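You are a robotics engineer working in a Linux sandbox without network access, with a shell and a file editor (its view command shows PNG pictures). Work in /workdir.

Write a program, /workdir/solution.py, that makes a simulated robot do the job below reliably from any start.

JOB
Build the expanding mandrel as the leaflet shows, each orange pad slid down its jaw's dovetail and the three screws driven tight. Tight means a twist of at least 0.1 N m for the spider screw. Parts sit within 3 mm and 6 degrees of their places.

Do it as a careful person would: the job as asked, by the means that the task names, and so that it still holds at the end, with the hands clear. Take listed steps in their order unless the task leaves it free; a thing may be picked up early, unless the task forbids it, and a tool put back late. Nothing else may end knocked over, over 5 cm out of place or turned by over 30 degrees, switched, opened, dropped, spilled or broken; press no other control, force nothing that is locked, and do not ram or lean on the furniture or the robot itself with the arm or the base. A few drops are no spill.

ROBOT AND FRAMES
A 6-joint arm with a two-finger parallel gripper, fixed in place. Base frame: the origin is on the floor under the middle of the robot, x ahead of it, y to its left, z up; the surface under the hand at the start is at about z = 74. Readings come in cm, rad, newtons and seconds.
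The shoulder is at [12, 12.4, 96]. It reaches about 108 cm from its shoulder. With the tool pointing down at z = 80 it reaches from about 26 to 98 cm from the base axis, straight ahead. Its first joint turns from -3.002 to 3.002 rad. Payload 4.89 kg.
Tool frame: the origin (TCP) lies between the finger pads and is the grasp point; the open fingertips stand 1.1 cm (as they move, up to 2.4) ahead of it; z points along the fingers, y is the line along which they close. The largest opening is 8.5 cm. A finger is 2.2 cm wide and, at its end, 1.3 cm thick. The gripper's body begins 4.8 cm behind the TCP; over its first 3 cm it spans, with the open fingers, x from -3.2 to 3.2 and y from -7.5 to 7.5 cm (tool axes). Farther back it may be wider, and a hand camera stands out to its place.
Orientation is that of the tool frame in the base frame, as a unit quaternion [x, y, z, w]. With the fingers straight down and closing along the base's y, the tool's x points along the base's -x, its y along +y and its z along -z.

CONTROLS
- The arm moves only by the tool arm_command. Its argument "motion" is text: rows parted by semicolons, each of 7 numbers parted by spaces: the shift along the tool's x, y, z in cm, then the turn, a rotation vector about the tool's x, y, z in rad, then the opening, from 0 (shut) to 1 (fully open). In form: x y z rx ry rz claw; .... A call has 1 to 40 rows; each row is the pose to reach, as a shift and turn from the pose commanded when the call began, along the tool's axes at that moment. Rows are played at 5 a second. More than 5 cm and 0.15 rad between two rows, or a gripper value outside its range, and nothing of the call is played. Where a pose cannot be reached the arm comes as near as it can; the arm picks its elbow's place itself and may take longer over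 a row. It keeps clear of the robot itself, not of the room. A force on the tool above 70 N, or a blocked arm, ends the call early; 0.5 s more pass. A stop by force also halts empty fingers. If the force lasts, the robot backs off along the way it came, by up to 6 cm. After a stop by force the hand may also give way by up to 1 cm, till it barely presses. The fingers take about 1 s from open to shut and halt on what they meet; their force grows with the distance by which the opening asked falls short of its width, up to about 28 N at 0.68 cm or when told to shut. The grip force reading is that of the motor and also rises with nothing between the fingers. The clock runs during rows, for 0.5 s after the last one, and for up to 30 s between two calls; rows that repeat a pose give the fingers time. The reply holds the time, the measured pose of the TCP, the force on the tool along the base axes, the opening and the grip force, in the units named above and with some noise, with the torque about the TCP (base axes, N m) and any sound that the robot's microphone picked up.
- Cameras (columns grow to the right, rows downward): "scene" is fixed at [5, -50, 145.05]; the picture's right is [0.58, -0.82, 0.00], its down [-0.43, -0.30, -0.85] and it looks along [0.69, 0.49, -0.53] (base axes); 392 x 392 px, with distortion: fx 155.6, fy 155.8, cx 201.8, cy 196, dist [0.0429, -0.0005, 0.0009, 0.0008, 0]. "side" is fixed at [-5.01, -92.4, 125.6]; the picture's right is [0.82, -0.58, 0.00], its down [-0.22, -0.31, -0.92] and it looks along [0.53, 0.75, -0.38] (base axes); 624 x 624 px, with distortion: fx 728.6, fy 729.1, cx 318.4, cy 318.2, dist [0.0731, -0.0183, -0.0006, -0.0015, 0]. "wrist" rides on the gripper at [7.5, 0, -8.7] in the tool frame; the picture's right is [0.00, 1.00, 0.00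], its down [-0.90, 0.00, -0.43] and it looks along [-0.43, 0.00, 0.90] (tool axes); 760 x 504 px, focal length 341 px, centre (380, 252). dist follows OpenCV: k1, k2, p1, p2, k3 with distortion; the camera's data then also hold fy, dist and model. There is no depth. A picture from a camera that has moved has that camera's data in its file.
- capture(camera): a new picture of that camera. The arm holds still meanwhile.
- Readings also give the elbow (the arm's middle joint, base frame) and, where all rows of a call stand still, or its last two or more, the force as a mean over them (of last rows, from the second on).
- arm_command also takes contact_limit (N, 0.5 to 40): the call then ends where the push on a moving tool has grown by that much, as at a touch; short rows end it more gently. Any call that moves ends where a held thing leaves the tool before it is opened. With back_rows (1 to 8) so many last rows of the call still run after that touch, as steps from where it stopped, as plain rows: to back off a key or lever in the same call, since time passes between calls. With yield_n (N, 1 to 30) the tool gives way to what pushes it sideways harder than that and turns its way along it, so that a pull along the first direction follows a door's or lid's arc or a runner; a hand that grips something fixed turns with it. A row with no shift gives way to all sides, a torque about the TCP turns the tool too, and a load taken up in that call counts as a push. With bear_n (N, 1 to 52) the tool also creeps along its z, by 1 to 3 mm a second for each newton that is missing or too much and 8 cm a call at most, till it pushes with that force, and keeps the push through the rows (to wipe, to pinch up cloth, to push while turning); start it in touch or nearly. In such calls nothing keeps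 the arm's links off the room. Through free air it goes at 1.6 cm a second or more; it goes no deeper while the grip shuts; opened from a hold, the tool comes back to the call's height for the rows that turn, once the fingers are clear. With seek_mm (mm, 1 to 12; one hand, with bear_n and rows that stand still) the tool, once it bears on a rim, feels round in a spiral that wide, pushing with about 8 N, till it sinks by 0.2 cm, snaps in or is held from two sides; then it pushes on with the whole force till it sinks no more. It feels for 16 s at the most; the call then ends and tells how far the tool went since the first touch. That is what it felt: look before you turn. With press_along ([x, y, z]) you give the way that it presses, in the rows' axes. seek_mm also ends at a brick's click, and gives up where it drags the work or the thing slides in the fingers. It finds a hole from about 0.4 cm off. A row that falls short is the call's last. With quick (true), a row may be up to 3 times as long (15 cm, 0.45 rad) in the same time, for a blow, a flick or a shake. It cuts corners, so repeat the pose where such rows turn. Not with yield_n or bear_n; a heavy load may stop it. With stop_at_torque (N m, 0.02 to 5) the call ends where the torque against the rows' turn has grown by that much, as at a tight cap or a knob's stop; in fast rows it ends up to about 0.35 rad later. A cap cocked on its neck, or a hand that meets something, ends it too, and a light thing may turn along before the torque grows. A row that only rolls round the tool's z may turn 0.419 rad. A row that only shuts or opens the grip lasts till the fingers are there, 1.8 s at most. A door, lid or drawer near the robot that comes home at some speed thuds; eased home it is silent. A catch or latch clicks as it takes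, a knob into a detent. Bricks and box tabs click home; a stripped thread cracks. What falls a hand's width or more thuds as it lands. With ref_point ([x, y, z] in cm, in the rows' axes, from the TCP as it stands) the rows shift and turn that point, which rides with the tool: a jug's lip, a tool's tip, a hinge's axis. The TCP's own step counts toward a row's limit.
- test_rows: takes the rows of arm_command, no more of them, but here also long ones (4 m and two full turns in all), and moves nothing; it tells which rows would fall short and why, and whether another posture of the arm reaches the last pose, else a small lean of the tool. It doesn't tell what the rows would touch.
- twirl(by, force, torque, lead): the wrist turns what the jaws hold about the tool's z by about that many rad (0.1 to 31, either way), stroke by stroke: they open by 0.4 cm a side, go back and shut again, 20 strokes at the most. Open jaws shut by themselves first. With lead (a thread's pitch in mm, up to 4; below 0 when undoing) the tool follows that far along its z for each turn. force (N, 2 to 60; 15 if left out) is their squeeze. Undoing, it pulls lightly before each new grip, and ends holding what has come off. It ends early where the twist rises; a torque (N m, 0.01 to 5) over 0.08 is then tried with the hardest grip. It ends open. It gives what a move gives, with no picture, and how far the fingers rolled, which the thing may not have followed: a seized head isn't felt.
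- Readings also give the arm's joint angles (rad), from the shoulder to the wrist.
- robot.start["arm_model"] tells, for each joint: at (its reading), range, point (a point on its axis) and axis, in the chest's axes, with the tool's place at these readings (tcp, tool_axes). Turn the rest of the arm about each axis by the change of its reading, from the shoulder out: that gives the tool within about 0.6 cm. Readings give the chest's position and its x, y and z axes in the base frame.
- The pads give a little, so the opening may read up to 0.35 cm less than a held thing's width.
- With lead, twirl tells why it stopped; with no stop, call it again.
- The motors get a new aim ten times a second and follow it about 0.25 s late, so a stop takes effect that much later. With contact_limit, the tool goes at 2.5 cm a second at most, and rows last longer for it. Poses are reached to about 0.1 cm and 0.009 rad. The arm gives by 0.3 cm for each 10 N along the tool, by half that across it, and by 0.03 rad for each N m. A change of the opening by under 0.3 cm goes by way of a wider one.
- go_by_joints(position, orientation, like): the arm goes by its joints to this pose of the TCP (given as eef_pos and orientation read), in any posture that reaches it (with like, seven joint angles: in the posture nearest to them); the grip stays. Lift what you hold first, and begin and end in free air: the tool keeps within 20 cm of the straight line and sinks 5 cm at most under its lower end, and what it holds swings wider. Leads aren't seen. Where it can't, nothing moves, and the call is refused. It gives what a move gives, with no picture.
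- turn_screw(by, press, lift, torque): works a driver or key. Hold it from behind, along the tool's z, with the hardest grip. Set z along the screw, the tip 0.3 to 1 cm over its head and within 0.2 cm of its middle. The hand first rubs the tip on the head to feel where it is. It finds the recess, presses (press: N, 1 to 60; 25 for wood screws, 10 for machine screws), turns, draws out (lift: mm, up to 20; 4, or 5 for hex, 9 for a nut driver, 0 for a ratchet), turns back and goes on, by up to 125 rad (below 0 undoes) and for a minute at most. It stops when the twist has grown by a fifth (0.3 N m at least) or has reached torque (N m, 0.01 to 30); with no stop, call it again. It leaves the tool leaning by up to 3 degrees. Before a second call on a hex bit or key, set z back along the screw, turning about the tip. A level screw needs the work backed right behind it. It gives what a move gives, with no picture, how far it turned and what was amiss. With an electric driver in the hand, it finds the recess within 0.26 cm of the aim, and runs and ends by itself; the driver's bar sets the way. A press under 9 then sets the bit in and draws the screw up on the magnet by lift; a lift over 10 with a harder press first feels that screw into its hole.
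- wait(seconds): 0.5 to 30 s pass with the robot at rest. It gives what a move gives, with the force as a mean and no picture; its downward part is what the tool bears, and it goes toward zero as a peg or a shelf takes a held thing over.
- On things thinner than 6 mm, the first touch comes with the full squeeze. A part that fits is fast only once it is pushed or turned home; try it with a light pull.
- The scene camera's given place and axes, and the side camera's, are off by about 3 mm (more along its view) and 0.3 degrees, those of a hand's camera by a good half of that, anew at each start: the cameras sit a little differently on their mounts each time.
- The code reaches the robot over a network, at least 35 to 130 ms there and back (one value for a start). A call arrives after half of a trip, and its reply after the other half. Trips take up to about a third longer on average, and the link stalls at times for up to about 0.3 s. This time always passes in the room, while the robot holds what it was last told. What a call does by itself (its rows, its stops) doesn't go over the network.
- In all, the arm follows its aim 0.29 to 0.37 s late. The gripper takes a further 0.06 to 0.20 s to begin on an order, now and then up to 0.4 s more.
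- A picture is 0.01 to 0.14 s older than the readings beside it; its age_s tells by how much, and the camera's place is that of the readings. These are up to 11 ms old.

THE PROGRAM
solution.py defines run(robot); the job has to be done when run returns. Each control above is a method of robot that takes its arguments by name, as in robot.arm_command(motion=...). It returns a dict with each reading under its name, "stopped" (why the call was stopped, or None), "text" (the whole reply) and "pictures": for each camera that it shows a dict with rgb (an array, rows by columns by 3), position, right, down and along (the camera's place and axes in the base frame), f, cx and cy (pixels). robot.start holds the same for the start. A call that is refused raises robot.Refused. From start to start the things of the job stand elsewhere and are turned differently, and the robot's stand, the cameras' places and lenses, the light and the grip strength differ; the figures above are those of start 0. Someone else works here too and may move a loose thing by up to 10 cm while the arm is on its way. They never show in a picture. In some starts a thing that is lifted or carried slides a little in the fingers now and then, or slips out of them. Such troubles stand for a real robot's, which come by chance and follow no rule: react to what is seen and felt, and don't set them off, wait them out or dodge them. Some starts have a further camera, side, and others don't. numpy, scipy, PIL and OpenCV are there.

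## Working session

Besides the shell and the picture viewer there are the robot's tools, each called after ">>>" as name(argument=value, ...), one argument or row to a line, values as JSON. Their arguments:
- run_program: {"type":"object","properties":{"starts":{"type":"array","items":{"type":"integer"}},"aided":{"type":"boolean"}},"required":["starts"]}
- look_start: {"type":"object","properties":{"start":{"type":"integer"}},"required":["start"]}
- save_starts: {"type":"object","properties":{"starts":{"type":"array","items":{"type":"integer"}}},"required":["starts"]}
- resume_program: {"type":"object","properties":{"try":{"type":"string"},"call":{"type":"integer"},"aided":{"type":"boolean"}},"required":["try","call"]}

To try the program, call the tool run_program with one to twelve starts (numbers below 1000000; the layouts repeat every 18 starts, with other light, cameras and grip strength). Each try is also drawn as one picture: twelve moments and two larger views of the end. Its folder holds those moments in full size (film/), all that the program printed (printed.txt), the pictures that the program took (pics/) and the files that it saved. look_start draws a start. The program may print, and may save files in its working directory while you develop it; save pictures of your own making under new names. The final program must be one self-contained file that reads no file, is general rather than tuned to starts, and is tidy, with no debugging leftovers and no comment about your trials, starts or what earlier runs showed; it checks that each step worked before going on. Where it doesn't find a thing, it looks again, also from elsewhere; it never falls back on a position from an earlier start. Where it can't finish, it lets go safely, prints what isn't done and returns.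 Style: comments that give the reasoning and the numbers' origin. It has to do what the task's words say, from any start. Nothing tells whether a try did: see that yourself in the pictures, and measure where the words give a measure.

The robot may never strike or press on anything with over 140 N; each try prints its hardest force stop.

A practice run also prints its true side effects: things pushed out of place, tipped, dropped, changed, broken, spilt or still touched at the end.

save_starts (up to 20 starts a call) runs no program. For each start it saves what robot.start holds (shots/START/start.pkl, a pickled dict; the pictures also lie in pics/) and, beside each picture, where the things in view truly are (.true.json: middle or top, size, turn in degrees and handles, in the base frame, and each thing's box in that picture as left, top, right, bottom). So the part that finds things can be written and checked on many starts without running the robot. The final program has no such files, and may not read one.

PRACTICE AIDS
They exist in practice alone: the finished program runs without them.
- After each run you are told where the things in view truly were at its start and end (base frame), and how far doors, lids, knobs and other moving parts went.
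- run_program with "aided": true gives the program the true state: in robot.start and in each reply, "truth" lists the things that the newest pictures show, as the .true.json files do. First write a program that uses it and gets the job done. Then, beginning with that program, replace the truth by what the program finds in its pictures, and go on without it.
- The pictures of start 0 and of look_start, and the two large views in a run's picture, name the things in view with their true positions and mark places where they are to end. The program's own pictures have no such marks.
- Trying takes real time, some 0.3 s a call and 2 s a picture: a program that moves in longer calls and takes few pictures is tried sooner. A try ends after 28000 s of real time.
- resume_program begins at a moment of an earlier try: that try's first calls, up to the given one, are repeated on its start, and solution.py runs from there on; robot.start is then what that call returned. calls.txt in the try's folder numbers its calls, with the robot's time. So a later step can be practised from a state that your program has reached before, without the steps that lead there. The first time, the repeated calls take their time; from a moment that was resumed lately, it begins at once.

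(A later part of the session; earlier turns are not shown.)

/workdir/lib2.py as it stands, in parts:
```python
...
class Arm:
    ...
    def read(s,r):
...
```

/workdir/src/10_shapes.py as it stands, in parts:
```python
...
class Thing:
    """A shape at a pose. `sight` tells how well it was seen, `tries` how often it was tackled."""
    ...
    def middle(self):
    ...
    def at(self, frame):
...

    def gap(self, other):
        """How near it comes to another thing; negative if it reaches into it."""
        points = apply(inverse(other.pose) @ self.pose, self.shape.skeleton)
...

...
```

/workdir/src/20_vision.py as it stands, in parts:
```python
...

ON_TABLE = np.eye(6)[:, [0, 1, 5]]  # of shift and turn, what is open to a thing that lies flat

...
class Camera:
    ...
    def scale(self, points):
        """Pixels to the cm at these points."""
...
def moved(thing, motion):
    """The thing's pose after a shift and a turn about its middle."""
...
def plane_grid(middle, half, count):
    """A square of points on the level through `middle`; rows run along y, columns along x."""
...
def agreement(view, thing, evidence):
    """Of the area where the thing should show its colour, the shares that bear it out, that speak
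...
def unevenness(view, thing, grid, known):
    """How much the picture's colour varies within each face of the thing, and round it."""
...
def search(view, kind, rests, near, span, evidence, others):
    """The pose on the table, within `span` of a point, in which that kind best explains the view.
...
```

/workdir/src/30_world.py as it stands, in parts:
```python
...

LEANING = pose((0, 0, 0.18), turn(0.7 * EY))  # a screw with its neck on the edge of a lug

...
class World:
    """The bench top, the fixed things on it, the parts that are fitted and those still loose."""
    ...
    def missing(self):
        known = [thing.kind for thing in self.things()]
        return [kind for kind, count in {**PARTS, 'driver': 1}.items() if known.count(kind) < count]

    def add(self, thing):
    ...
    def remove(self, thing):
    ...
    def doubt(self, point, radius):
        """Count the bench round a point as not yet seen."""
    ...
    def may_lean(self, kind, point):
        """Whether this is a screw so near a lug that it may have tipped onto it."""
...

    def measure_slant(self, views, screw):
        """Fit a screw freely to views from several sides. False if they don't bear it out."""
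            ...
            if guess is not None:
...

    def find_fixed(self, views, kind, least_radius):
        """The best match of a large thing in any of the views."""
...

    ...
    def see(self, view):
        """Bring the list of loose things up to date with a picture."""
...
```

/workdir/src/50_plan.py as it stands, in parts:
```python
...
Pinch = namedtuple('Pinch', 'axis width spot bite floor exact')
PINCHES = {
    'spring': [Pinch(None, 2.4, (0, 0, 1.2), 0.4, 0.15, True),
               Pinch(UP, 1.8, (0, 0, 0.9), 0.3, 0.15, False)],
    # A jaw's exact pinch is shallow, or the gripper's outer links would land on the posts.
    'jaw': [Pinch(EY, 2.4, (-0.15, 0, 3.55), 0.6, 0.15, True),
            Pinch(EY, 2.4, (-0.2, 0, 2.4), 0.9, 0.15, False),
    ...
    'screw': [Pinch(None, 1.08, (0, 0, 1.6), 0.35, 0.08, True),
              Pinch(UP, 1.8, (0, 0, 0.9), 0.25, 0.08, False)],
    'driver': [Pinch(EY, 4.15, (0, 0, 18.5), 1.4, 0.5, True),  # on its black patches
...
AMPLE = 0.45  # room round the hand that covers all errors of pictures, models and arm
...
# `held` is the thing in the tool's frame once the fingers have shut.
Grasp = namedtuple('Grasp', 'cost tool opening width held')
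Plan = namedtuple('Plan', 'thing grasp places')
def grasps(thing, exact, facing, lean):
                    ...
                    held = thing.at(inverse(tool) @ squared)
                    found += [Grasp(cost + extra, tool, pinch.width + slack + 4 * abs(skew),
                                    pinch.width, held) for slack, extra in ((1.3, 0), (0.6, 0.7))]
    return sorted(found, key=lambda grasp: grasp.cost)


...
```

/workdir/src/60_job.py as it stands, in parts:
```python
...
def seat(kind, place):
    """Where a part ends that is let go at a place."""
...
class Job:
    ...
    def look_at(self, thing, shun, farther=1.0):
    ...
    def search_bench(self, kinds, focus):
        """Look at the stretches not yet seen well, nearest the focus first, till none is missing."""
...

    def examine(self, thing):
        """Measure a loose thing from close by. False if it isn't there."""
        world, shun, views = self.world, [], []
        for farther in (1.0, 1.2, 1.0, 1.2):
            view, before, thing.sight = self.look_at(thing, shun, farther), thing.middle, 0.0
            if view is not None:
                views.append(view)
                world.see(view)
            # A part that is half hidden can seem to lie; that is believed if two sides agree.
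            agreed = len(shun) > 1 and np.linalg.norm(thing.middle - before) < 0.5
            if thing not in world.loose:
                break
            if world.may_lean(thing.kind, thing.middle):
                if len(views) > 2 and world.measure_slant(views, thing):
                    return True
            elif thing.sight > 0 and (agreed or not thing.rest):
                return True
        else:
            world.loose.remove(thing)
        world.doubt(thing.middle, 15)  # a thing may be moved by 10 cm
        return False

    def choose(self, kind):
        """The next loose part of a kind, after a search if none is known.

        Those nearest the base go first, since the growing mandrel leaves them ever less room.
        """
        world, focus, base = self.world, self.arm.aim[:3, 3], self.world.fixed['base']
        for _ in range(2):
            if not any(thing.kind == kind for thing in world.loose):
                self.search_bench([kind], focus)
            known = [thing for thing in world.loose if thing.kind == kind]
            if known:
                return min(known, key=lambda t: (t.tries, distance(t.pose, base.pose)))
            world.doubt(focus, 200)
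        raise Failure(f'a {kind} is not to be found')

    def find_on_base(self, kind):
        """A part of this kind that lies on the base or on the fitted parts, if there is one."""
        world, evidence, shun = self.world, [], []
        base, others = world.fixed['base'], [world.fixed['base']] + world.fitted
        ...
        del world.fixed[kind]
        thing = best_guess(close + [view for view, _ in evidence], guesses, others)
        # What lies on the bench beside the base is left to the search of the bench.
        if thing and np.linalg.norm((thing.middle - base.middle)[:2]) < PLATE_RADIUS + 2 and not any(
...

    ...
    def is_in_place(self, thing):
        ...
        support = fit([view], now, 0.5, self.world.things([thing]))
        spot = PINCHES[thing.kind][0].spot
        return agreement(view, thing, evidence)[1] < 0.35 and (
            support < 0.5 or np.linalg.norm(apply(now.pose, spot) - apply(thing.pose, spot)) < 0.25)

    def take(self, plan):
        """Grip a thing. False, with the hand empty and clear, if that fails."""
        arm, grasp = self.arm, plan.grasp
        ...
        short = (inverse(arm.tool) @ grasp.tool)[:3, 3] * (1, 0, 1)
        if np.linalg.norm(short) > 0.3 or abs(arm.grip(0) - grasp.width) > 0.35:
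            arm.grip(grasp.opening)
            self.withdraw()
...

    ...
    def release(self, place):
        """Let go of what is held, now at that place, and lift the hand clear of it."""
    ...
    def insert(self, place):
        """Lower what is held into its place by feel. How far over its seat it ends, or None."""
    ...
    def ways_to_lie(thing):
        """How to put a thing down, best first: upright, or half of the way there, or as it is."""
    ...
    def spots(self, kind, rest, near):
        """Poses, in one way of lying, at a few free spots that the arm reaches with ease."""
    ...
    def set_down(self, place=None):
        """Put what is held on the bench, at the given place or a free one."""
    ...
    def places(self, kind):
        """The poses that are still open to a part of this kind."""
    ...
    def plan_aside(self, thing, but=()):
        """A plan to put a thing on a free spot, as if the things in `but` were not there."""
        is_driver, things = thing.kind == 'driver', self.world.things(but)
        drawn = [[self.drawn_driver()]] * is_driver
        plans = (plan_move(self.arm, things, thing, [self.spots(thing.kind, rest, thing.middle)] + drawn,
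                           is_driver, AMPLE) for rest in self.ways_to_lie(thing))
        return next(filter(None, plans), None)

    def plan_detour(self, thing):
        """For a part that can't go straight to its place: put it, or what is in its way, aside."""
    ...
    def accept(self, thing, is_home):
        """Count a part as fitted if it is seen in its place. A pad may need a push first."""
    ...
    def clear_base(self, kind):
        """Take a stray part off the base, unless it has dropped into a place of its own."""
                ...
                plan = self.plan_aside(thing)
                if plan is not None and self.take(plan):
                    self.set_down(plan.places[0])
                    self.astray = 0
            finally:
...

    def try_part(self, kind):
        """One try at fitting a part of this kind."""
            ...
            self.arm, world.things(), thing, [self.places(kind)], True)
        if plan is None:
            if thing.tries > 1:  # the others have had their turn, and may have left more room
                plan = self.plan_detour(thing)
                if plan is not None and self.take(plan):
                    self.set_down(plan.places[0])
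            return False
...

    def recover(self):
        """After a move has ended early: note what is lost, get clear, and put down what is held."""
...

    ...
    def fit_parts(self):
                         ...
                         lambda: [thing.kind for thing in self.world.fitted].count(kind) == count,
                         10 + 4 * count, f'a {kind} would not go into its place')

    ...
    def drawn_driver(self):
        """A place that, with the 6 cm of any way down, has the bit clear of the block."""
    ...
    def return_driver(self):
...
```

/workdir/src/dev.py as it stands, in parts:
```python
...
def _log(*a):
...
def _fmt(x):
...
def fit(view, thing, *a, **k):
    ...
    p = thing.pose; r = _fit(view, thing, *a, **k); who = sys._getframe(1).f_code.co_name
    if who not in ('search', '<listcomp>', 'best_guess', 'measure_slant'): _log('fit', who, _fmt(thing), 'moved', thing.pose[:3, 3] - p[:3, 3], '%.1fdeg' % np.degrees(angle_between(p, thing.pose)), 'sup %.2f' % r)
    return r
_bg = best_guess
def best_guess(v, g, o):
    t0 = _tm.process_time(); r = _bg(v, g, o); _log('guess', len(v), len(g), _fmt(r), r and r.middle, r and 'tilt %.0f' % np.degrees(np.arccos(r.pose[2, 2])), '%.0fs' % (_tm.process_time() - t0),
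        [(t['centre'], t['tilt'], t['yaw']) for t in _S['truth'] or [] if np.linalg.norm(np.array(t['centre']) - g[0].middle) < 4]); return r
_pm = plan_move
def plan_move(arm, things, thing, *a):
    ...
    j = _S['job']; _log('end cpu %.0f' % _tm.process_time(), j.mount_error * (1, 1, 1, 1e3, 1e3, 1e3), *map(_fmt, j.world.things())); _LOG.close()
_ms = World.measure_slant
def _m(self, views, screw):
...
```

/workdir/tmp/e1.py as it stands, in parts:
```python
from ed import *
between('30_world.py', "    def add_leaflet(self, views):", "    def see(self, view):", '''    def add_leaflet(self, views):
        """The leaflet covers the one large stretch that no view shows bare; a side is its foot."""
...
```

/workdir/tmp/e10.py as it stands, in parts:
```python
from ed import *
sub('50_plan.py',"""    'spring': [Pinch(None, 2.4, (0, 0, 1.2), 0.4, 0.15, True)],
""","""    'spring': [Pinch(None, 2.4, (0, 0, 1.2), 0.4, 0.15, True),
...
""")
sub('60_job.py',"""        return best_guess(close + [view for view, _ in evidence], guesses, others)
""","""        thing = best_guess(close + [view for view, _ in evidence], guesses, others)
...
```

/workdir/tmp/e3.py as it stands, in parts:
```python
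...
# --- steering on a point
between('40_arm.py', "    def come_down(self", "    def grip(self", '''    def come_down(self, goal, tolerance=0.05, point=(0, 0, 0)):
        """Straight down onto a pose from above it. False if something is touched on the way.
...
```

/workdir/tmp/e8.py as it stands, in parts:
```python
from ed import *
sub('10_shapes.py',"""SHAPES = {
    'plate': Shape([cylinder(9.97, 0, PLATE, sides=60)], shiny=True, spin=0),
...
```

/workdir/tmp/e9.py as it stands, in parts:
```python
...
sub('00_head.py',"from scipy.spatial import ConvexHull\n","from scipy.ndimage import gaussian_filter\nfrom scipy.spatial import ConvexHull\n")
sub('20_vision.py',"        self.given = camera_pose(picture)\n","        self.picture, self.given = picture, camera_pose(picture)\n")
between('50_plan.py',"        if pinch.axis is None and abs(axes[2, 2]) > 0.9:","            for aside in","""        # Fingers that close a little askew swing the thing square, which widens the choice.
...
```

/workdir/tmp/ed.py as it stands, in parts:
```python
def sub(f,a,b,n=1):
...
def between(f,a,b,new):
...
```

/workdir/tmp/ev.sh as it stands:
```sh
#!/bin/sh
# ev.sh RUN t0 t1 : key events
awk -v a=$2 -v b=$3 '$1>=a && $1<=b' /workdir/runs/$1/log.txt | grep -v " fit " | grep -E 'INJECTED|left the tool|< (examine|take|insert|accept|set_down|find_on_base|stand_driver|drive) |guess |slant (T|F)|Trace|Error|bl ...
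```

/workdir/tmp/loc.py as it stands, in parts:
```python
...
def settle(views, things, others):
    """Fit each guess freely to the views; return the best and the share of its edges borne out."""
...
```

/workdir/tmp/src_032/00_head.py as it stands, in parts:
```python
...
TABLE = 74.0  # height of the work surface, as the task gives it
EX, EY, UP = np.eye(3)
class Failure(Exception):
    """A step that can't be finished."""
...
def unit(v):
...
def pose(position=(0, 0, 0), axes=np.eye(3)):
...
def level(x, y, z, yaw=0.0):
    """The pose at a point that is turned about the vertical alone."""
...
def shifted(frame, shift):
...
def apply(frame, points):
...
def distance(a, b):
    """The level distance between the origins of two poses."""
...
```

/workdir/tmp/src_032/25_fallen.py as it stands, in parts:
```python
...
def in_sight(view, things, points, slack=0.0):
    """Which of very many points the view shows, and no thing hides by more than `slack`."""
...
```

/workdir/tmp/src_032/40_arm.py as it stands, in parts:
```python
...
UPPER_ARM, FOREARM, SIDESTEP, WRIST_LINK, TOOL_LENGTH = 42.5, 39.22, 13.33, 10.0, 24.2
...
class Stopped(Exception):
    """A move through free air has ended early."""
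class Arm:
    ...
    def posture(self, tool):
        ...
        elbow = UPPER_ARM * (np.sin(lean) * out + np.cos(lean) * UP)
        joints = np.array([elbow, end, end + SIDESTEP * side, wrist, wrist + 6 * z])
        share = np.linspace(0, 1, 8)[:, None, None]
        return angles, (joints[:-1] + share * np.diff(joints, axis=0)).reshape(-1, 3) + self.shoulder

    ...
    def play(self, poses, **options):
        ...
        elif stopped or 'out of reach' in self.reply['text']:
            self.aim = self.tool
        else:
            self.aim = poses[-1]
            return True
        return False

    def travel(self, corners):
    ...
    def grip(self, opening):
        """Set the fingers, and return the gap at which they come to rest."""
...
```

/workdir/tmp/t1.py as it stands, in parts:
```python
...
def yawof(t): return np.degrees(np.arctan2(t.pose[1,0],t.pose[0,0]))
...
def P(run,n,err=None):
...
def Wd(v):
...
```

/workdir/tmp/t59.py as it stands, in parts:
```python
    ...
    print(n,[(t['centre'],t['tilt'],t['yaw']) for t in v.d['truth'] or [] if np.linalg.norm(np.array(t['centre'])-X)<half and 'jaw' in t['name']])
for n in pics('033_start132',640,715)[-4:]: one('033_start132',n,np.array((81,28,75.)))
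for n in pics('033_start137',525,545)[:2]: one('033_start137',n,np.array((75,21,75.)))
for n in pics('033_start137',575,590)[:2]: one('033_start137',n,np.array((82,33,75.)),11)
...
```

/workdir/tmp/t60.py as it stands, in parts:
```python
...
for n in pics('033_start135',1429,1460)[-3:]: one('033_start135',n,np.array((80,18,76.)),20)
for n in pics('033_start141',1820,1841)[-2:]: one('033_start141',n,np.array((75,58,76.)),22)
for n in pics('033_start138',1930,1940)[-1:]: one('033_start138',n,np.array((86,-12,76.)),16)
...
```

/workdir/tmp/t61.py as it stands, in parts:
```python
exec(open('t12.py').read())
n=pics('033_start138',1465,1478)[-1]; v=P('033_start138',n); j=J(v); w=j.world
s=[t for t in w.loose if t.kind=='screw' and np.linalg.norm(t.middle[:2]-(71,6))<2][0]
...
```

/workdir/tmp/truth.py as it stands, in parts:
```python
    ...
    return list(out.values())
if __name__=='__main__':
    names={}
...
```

```bash
cd /workdir/tmp && python3 - <<'E'
from ed import *
between('25_fallen.py','def best_guess(',None,'''def refine(views, thing, others, freedom):
    """Fit a rough guess in three ever finer passes, and return the share of edges borne out."""
    size = max(thing.shape.radius, 1.5)
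    return [fit(views, thing, share * size, others, freedom) for share in (0.2, 0.15, 0.1)][-1]


def best_guess(views, guesses, others):
    """Of pairs of support and thing, the thing that best explains the views, if any does."""
    if not guesses:
        return None
    support, things = zip(*guesses)
    radius = things[0].shape.radius
    grid = plane_grid(things[np.argmax(support)].middle, 1.2 * radius, 64)
    known = [in_sight(view, others, grid, 0.5 * radius) for view in views]
    uneven = [sum(unevenness(view, thing, grid, area) * area.sum()
                  for view, area in zip(views, known) if area.any()) for thing in things]
    best = np.argmax(support - 2 * np.log(np.add(uneven, 1e-6)))
    return things[best] if support[best] > 0.45 else None


''')
sub('20_vision.py',"ON_TABLE = np.eye(6)[:, [0, 1, 5]]  # of shift and turn, what is open to a thing that lies flat","FREE = np.eye(6)  # the three shifts and three turns of a thing\nON_TABLE = FREE[:, [0, 1, 5]]  # those that are open to a thing that lies flat")
sub('60_job.py',"        thing = best_guess(close + [view for view, _ in evidence], guesses, others)\n","""        views = close + [view for view, _ in evidence]
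        thing = best_guess(views, [(refine(views, t, others, FREE), t) for t in guesses], others)
""")
between('30_world.py','    def measure_slant(self','    def find_fixed(self','''    def settle(self, views, thing):
        """Fit a thing to views from several sides, as lying flat or as propped on another thing.

        False if they bear out neither.
        """
        others, shape, flat, slanted = self.things([thing]), thing.shape, [], []

        def gap(guess):
            return min(guess.gap(other) for other in others)

        for view in views:
            evidence = self.evidence(view, shape.colour, [thing])
            for rest in shape.rests + [LEANING] * self.may_lean(thing.kind, thing.middle):
                guess = search(view, thing.kind, [rest], thing.middle, 0.5 + 0.5 * shape.radius,
                               evidence, others)[0]
                if guess is not None and rest is LEANING:
                    slanted.append(guess)
                elif guess is not None:
                    flat.append((refine(views, guess, others, ON_TABLE), guess))
        flat.sort(key=lambda pair: -pair[0])
        for (_, guess), tilt in product(flat[:4], (0 * EX, EX, -EX, EY, -EY)):
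            if gap(guess) < 1:
                slanted.append(guess.at(moved(guess, np.r_[0, 0, 0, 0.4 * tilt])).grounded())
        # A free fit always does a little better, so it is marked down; and it needs a prop.
        slanted = [(refine(views, guess, others, FREE) - 0.08, guess) for guess in slanted]
        propped = [(support, guess.grounded()) for support, guess in slanted
                   if abs(guess.bottom - TABLE) < 0.4 and abs(gap(guess)) < 0.3]
        best = best_guess(views, [pair for pair in flat if gap(pair[1]) > -0.3] + propped, others)
        if best is not None:
            thing.pose, thing.sight = best.pose, max(view.scale(best.middle) for view in views)
        return best is not None

''')
sub('30_world.py',"""        known = [thing.kind for thing in self.things()]
""","""        known = [thing.kind for thing in self.things() if thing.tries < DOUBTFUL]
""")
sub('30_world.py',"LEANING = ","DOUBTFUL = 5  # after so many vain tries, a thing may be something else that looks like a part\nLEANING = ")
sub('10_shapes.py','''    def gap(self, other):''','''    def grounded(self):
        """A copy that is raised or lowered till it touches the bench."""
        return self.at(shifted(self.pose, (TABLE - self.bottom) * UP))

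    def gap(self, other):''')
between('60_job.py','    def examine(self, thing):','    def find_on_base(self','''    def examine(self, thing):
        """Measure a loose thing from close by. False if it isn't there.

        One side will do for what stands upright. What seems to lie, or has given trouble, may be
        half hidden or propped on something, so it is looked at from three.
        """
        world, shun, views = self.world, [], []
        for farther in (1.0, 1.2, 1.0):
            view, thing.sight = self.look_at(thing, shun, farther), 0.0
            views += [view] * (view is not None)
            if view and not (thing.rest or thing.tries > 2 or world.may_lean(thing.kind, thing.middle)):
                world.see(view)
                if thing not in world.loose or thing.sight > 0 and not thing.rest:
                    break
        else:
            if not views or not world.settle(views, thing):
                world.loose.remove(thing)
            for view in views:
                world.see(view)
        if thing not in world.loose:
            world.doubt(thing.middle, 15)  # a thing may be moved by 10 cm
        return thing in world.loose

    def choose(self, kind):
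        """The next loose part of a kind, after a search if none is known.

        Those nearest the base go first, since the growing mandrel leaves them ever less room.
        Those that lie go later, when there is more room to stand them up.
        """
        world, focus, base = self.world, self.arm.aim[:3, 3], self.world.fixed['base']
        for _ in range(2):
            if not any(thing.kind == kind and thing.tries < DOUBTFUL for thing in world.loose):
                self.search_bench([kind], focus)
            known = [thing for thing in world.loose if thing.kind == kind]
            if known:
                return min(known, key=lambda t: (t.tries + 0.5 * bool(t.rest), distance(t.pose, base.pose)))
            world.doubt(focus, 200)
        raise Failure(f'a {kind} is not to be found')

''')
sub('60_job.py',"""        spot = PINCHES[thing.kind][0].spot
        return agreement(view, thing, evidence)[1] < 0.35 and (
            support < 0.5 or np.linalg.norm(apply(now.pose, spot) - apply(thing.pose, spot)) < 0.25)
""","""        spot = PINCHES[thing.kind][0].spot
        shift = np.linalg.norm(apply(now.pose, spot) - apply(thing.pose, spot))
        # This one steep view can mislead, so it counts for less against repeated measurements.
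        return agreement(view, thing, evidence)[1] < 0.35 and (
            support < 0.5 or shift < 0.25 * max(thing.tries, 1))
""")
sub('60_job.py',"""        if np.linalg.norm(short) > 0.3 or abs(arm.grip(0) - grasp.width) > 0.35:
""","""        # To be put aside, it only has to be held somehow.
        depth, spread = (0.3, 0.35) if grasp.exact else (0.5, 0.4 * grasp.width)
        if np.linalg.norm(short) > depth or abs(arm.grip(0) - grasp.width) > spread:
""")
sub('50_plan.py',"'cost tool opening width held')","'cost tool opening width held exact')")
sub('50_plan.py',"""                    found += [Grasp(cost + extra, tool, pinch.width + slack + 4 * abs(skew),
                                    pinch.width, held) for slack, extra in ((1.3, 0), (0.6, 0.7))]""","""                    found += [Grasp(cost + extra, tool, pinch.width + slack + 4 * abs(skew),
                                    pinch.width, held, exact)
                              for slack, extra in ((1.3, 0), (0.6, 0.7))]""")
sub('50_plan.py',"""              Pinch(UP, 1.8, (0, 0, 0.9), 0.25, 0.08, False)],""","""              Pinch(UP, 1.8, (0, 0, 0.9), 0.25, 0.08, False),
              Pinch(None, 0.7, (0, 0, 0.35), 0.2, 0.08, False)],  # the end of the shank""")
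between('60_job.py','    def try_part(self, kind):','    def recover(self','''    def put_aside(self, thing):
        plan = self.plan_detour(thing)
        if plan is not None and self.take(plan):
            self.set_down(plan.places[0])

    def try_part(self, kind):
        """One try at fitting a part of this kind."""
        if self.astray:
            self.clear_base(kind)
            return
        world, thing = self.world, self.choose(kind)
        thing.tries += 1
        if not self.examine(thing):
            return
        # A screw can be righted on its way; any other part is first stood up and measured again.
        is_ready = kind == 'screw' or thing.pose[2, 2] > 0.99
        plan = is_ready and plan_move(self.arm, world.things(), thing, [self.places(kind)], True)
        if not plan:
            if thing.tries > 1 or not is_ready:  # the others have had their turn
                self.put_aside(thing)
        elif self.take(plan):
            height = self.insert(plan.places[0])
            if height is None:
                self.set_down()  # it may have slid in the fingers; a new grip puts that right
            else:
                thing = self.release(seat(kind, plan.places[0]))
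                world.loose.remove(thing)
                self.accept(thing, kind != 'pad' or height < 0.2)

''')
sub('60_job.py',"10 + 4 * count,","20 + 6 * count,")
sub('60_job.py',"""            if plan is not None and self.take(plan):
                self.return_driver()
""","""            if plan is None:
                self.put_aside(driver)
            elif self.take(plan):
                self.return_driver()
""")
sub('60_job.py',"""        is_driver, things = thing.kind == 'driver', self.world.things(but)
        drawn = [[self.drawn_driver()]] * is_driver
        plans = (plan_move(self.arm, things, thing, [self.spots(thing.kind, rest, thing.middle)] + drawn,
                           is_driver, AMPLE) for rest in self.ways_to_lie(thing))
""","""        in_block, things = thing is self.world.fixed.get('driver'), self.world.things(but)
        drawn = [[self.drawn_driver()]] * in_block
        plans = (plan_move(self.arm, things, thing, [self.spots(thing.kind, rest, thing.middle)] + drawn,
                           in_block, AMPLE) for rest in self.ways_to_lie(thing))
""")
sub('40_arm.py',"""        joints = np.array([elbow, end, end + SIDESTEP * side, wrist, wrist + 6 * z])
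""","""        heel = end + 4 * unit(end - elbow)  # the forearm's housing reaches past its last joint
        joints = np.array([elbow, heel, end + SIDESTEP * side, wrist, wrist + 6 * z])
""")
sub('40_arm.py',"""            self.aim = self.tool
        else:
            self.aim = poses[-1]
""","""            self.aim = self.tool
            if 'blocked' in stopped:
                raise Stopped(stopped)
        else:
            self.aim = poses[-1]
""")
between('dev.py','_ms = World.measure_slant',None,'''_ms = World.settle
def _m(self, views, t):
    t0 = _tm.process_time(); r = _ms(self, views, t); _log('settle', r, _fmt(t), 'tilt %.0f' % np.degrees(np.arccos(min(1, t.pose[2, 2]))), t.middle, '%.0fs' % (_tm.process_time() - t0),
        [(x['centre'], x['tilt'], x['yaw']) for x in _S['truth'] or [] if np.linalg.norm(np.array(x['centre']) - t.middle) < 3]); return r
World.settle = _m
''')
between('dev.py','_bg = best_guess','_pm = plan_move','')
sub('dev.py',"'best_guess', 'measure_slant'","'refine'")
E
sed -i 's/guess |slant (T|F)/settle /' ev.sh
cat > t62.py <<'E'
exec(open('t12.py').read())
from multiprocessing import Pool
def case(a):
    run,ns,kind,X=a; vs=[P(run,n) for n in ns]; w=Wd(vs[-1]); X=np.array(X,float)
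    near=[t for t in w.loose if t.kind==kind and np.linalg.norm(t.middle-X)<3]
    w.loose=[t for t in w.loose if t not in near]; s=near[0] if near else Thing(kind,level(*X[:2]+.7,74)); w.loose.append(s)
    t0=time.time(); r=w.settle(vs,s)
    return '%s %s %s %s r%d tilt %.0f yaw %.0f mid %s %.0fs %s'%(run,ns,kind,r,s.rest,np.degrees(np.arccos(min(1,s.pose[2,2]))),yawof(s),s.middle.round(2),time.time()-t0,[(t['centre'],t['tilt'],t['yaw']) for v in vs for t in v.d['truth'] or [] if np.linalg.norm(np.array(t['centre'])-X)<2][:1])
C=[('033_start132',(71,72,75),'jaw',(82.3,29.3,75.7)),('033_start132',pics('033_start132',630,645)[-3:],'jaw',(82.3,29.3,75.7)),
 ('033_start137',pics('033_start137',565,587)[-3:],'jaw',(84.5,34.1,75.7)),('033_start137',pics('033_start137',785,818)[-3:],'jaw',(87.7,24.4,76.3)),('033_start137',pics('033_start137',770,799)[-3:],'jaw',(87.7,24.4,76.3)),
 ('033_start137',pics('033_start137',705,730)[-3:],'jaw',(73.3,19.4,76.1)),
 ('033_start158',pics('033_start158',980,1003)[-3:],'screw',(59,82.5,74.9)),('033_start158',pics('033_start158',1030,1059)[-3:],'screw',(59,82.5,74.9)),('033_start140',pics('033_start140',940,958)[-3:],'screw',(59,82.5,74.9)),
 ('033_start140',pics('033_start140',900,936)[-3:],'screw',(17.4,71.8,74.9)),('033_start140',pics('033_start140',990,1020)[-3:],'screw',(17.4,71.8,74.9)),('033_start158',pics('033_start158',1100,1138)[-3:],'screw',(17.4,71.8,74.9)),('033_start176',pics('033_start176',880,912)[-3:],'screw',(17.4,71.8,74.9)),
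 ('033_start139',pics('033_start139',1255,1273)[-3:],'screw',(28.4,72.1,74.4)),('033_start141',pics('033_start141',1820,1841)[-3:],'driver',(72,44,76))]
if __name__=='__main__':
  for l in Pool(6).map(case,C,1): print(l.replace('033_start',''))
E
nproc; OMP_NUM_THREADS=1 timeout 550 python3 t62.py
```

```text
2
132 (71, 72, 75) jaw True r2 tilt 70 yaw 137 mid [82.23 29.31 75.88] 62s [([82.3, 29.3, 75.7], 73, 135.0)]
132 [68, 69] jaw True r2 tilt 71 yaw 135 mid [82.17 29.29 75.88] 37s [([82.3, 29.4, 75.7], 73, 135.0)]
137 [72, 73, 74] jaw True r2 tilt 73 yaw 117 mid [84.61 34.2  75.83] 52s [([84.5, 34.1, 75.7], 76, 117.0)]
137 [96, 97, 98] jaw False r2 tilt 90 yaw -109 mid [87.02 24.69 75.18] 52s [([87.7, 24.4, 76.3], 39, -45.0)]
137 [92, 93, 94] jaw False r1 tilt 90 yaw 57 mid [87.28 24.57 75.18] 69s [([87.7, 24.4, 76.3], 39, -45.0)]
137 [82, 83, 84] jaw True r3 tilt 103 yaw -134 mid [73.26 19.4  76.07] 41s [([73.3, 19.4, 76.1], 102, -134.0)]
158 [69, 70, 71] screw True r0 tilt 0 yaw -24 mid [59.08 82.55 74.9 ] 39s []
158 [76, 77, 78] screw True r0 tilt 0 yaw 16 mid [59.02 82.41 74.9 ] 38s []
140 [71, 72, 73] screw True r0 tilt 0 yaw 71 mid [59.01 82.48 74.9 ] 34s []
140 [68, 69, 70] screw True r1 tilt 40 yaw -120 mid [17.49 71.72 74.87] 45s []
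140 [76, 77, 78] screw False r1 tilt 40 yaw -125 mid [17.49 71.72 74.87] 43s []
158 [85, 86, 87] screw True r1 tilt 39 yaw -77 mid [17.5  71.8  74.88] 39s []
176 [63, 64, 65] screw True r1 tilt 41 yaw -89 mid [17.33 71.71 74.86] 33s []
139 [107, 108, 109] screw True r1 tilt 80 yaw -179 mid [28.45 72.04 74.43] 23s [([28.4, 72.1, 74.4], 78, -171.0)]
141 [145, 146, 147] driver False r1 tilt 90 yaw -48 mid [74.28 42.73 76.7 ] 27s []
```

```bash
cd /workdir; ls; wc -l src/*; cat build.sh; ls runs | tail -15
```

```text
body.py
build.sh
lib2.py
lib3.py
lib_motion.py
pics
runs
shots
solution.py
src
start0
tmp
xlib.py
    97 src/00_head.py
   261 src/10_shapes.py
   313 src/20_vision.py
    96 src/25_fallen.py
   297 src/30_world.py
   166 src/40_arm.py
   252 src/50_plan.py
   691 src/60_job.py
    86 src/dev.py
  2259 total
#!/bin/sh
cd /workdir; cat src/[0-8]*.py > solution.py; [ "$1" = dev ] && cat src/dev.py >> solution.py; python3 -c "import ast;ast.parse(open('solution.py').read())"; wc -l solution.py
032_start116
032_start118
032_start122
033_start132
033_start135
033_start137
033_start138
033_start139
033_start140
033_start141
033_start142
033_start143
033_start145
033_start158
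033_start176
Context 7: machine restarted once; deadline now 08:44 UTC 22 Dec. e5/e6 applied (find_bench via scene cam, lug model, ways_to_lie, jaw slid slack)
tmp/inject.py appended to dev build = random drops (stress test). Run 029
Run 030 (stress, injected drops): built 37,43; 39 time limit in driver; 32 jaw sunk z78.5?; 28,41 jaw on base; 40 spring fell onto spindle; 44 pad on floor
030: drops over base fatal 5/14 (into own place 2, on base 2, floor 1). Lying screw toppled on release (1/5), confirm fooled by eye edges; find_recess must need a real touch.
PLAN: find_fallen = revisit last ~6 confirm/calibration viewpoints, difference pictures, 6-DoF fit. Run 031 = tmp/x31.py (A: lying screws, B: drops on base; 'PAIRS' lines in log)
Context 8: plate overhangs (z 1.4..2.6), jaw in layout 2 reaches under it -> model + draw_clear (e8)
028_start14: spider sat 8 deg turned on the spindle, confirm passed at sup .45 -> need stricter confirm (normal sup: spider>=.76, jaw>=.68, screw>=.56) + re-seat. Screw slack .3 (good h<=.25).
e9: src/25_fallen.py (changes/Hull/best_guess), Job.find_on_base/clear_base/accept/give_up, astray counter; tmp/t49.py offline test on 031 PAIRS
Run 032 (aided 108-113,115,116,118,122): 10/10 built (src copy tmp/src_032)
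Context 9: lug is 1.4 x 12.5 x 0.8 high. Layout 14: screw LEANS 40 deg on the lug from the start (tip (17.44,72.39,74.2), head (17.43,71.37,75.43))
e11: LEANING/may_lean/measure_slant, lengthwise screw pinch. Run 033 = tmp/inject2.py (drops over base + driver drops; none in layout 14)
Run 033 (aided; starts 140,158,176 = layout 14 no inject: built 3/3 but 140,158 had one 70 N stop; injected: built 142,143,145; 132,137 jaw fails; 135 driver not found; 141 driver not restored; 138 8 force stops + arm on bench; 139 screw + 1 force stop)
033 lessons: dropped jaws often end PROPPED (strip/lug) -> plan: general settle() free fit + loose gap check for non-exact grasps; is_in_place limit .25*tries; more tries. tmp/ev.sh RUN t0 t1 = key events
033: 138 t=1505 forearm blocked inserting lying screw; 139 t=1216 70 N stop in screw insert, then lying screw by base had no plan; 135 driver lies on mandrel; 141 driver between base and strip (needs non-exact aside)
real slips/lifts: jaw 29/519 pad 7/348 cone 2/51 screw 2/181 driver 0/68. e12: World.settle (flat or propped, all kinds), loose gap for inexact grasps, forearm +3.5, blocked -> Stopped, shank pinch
```

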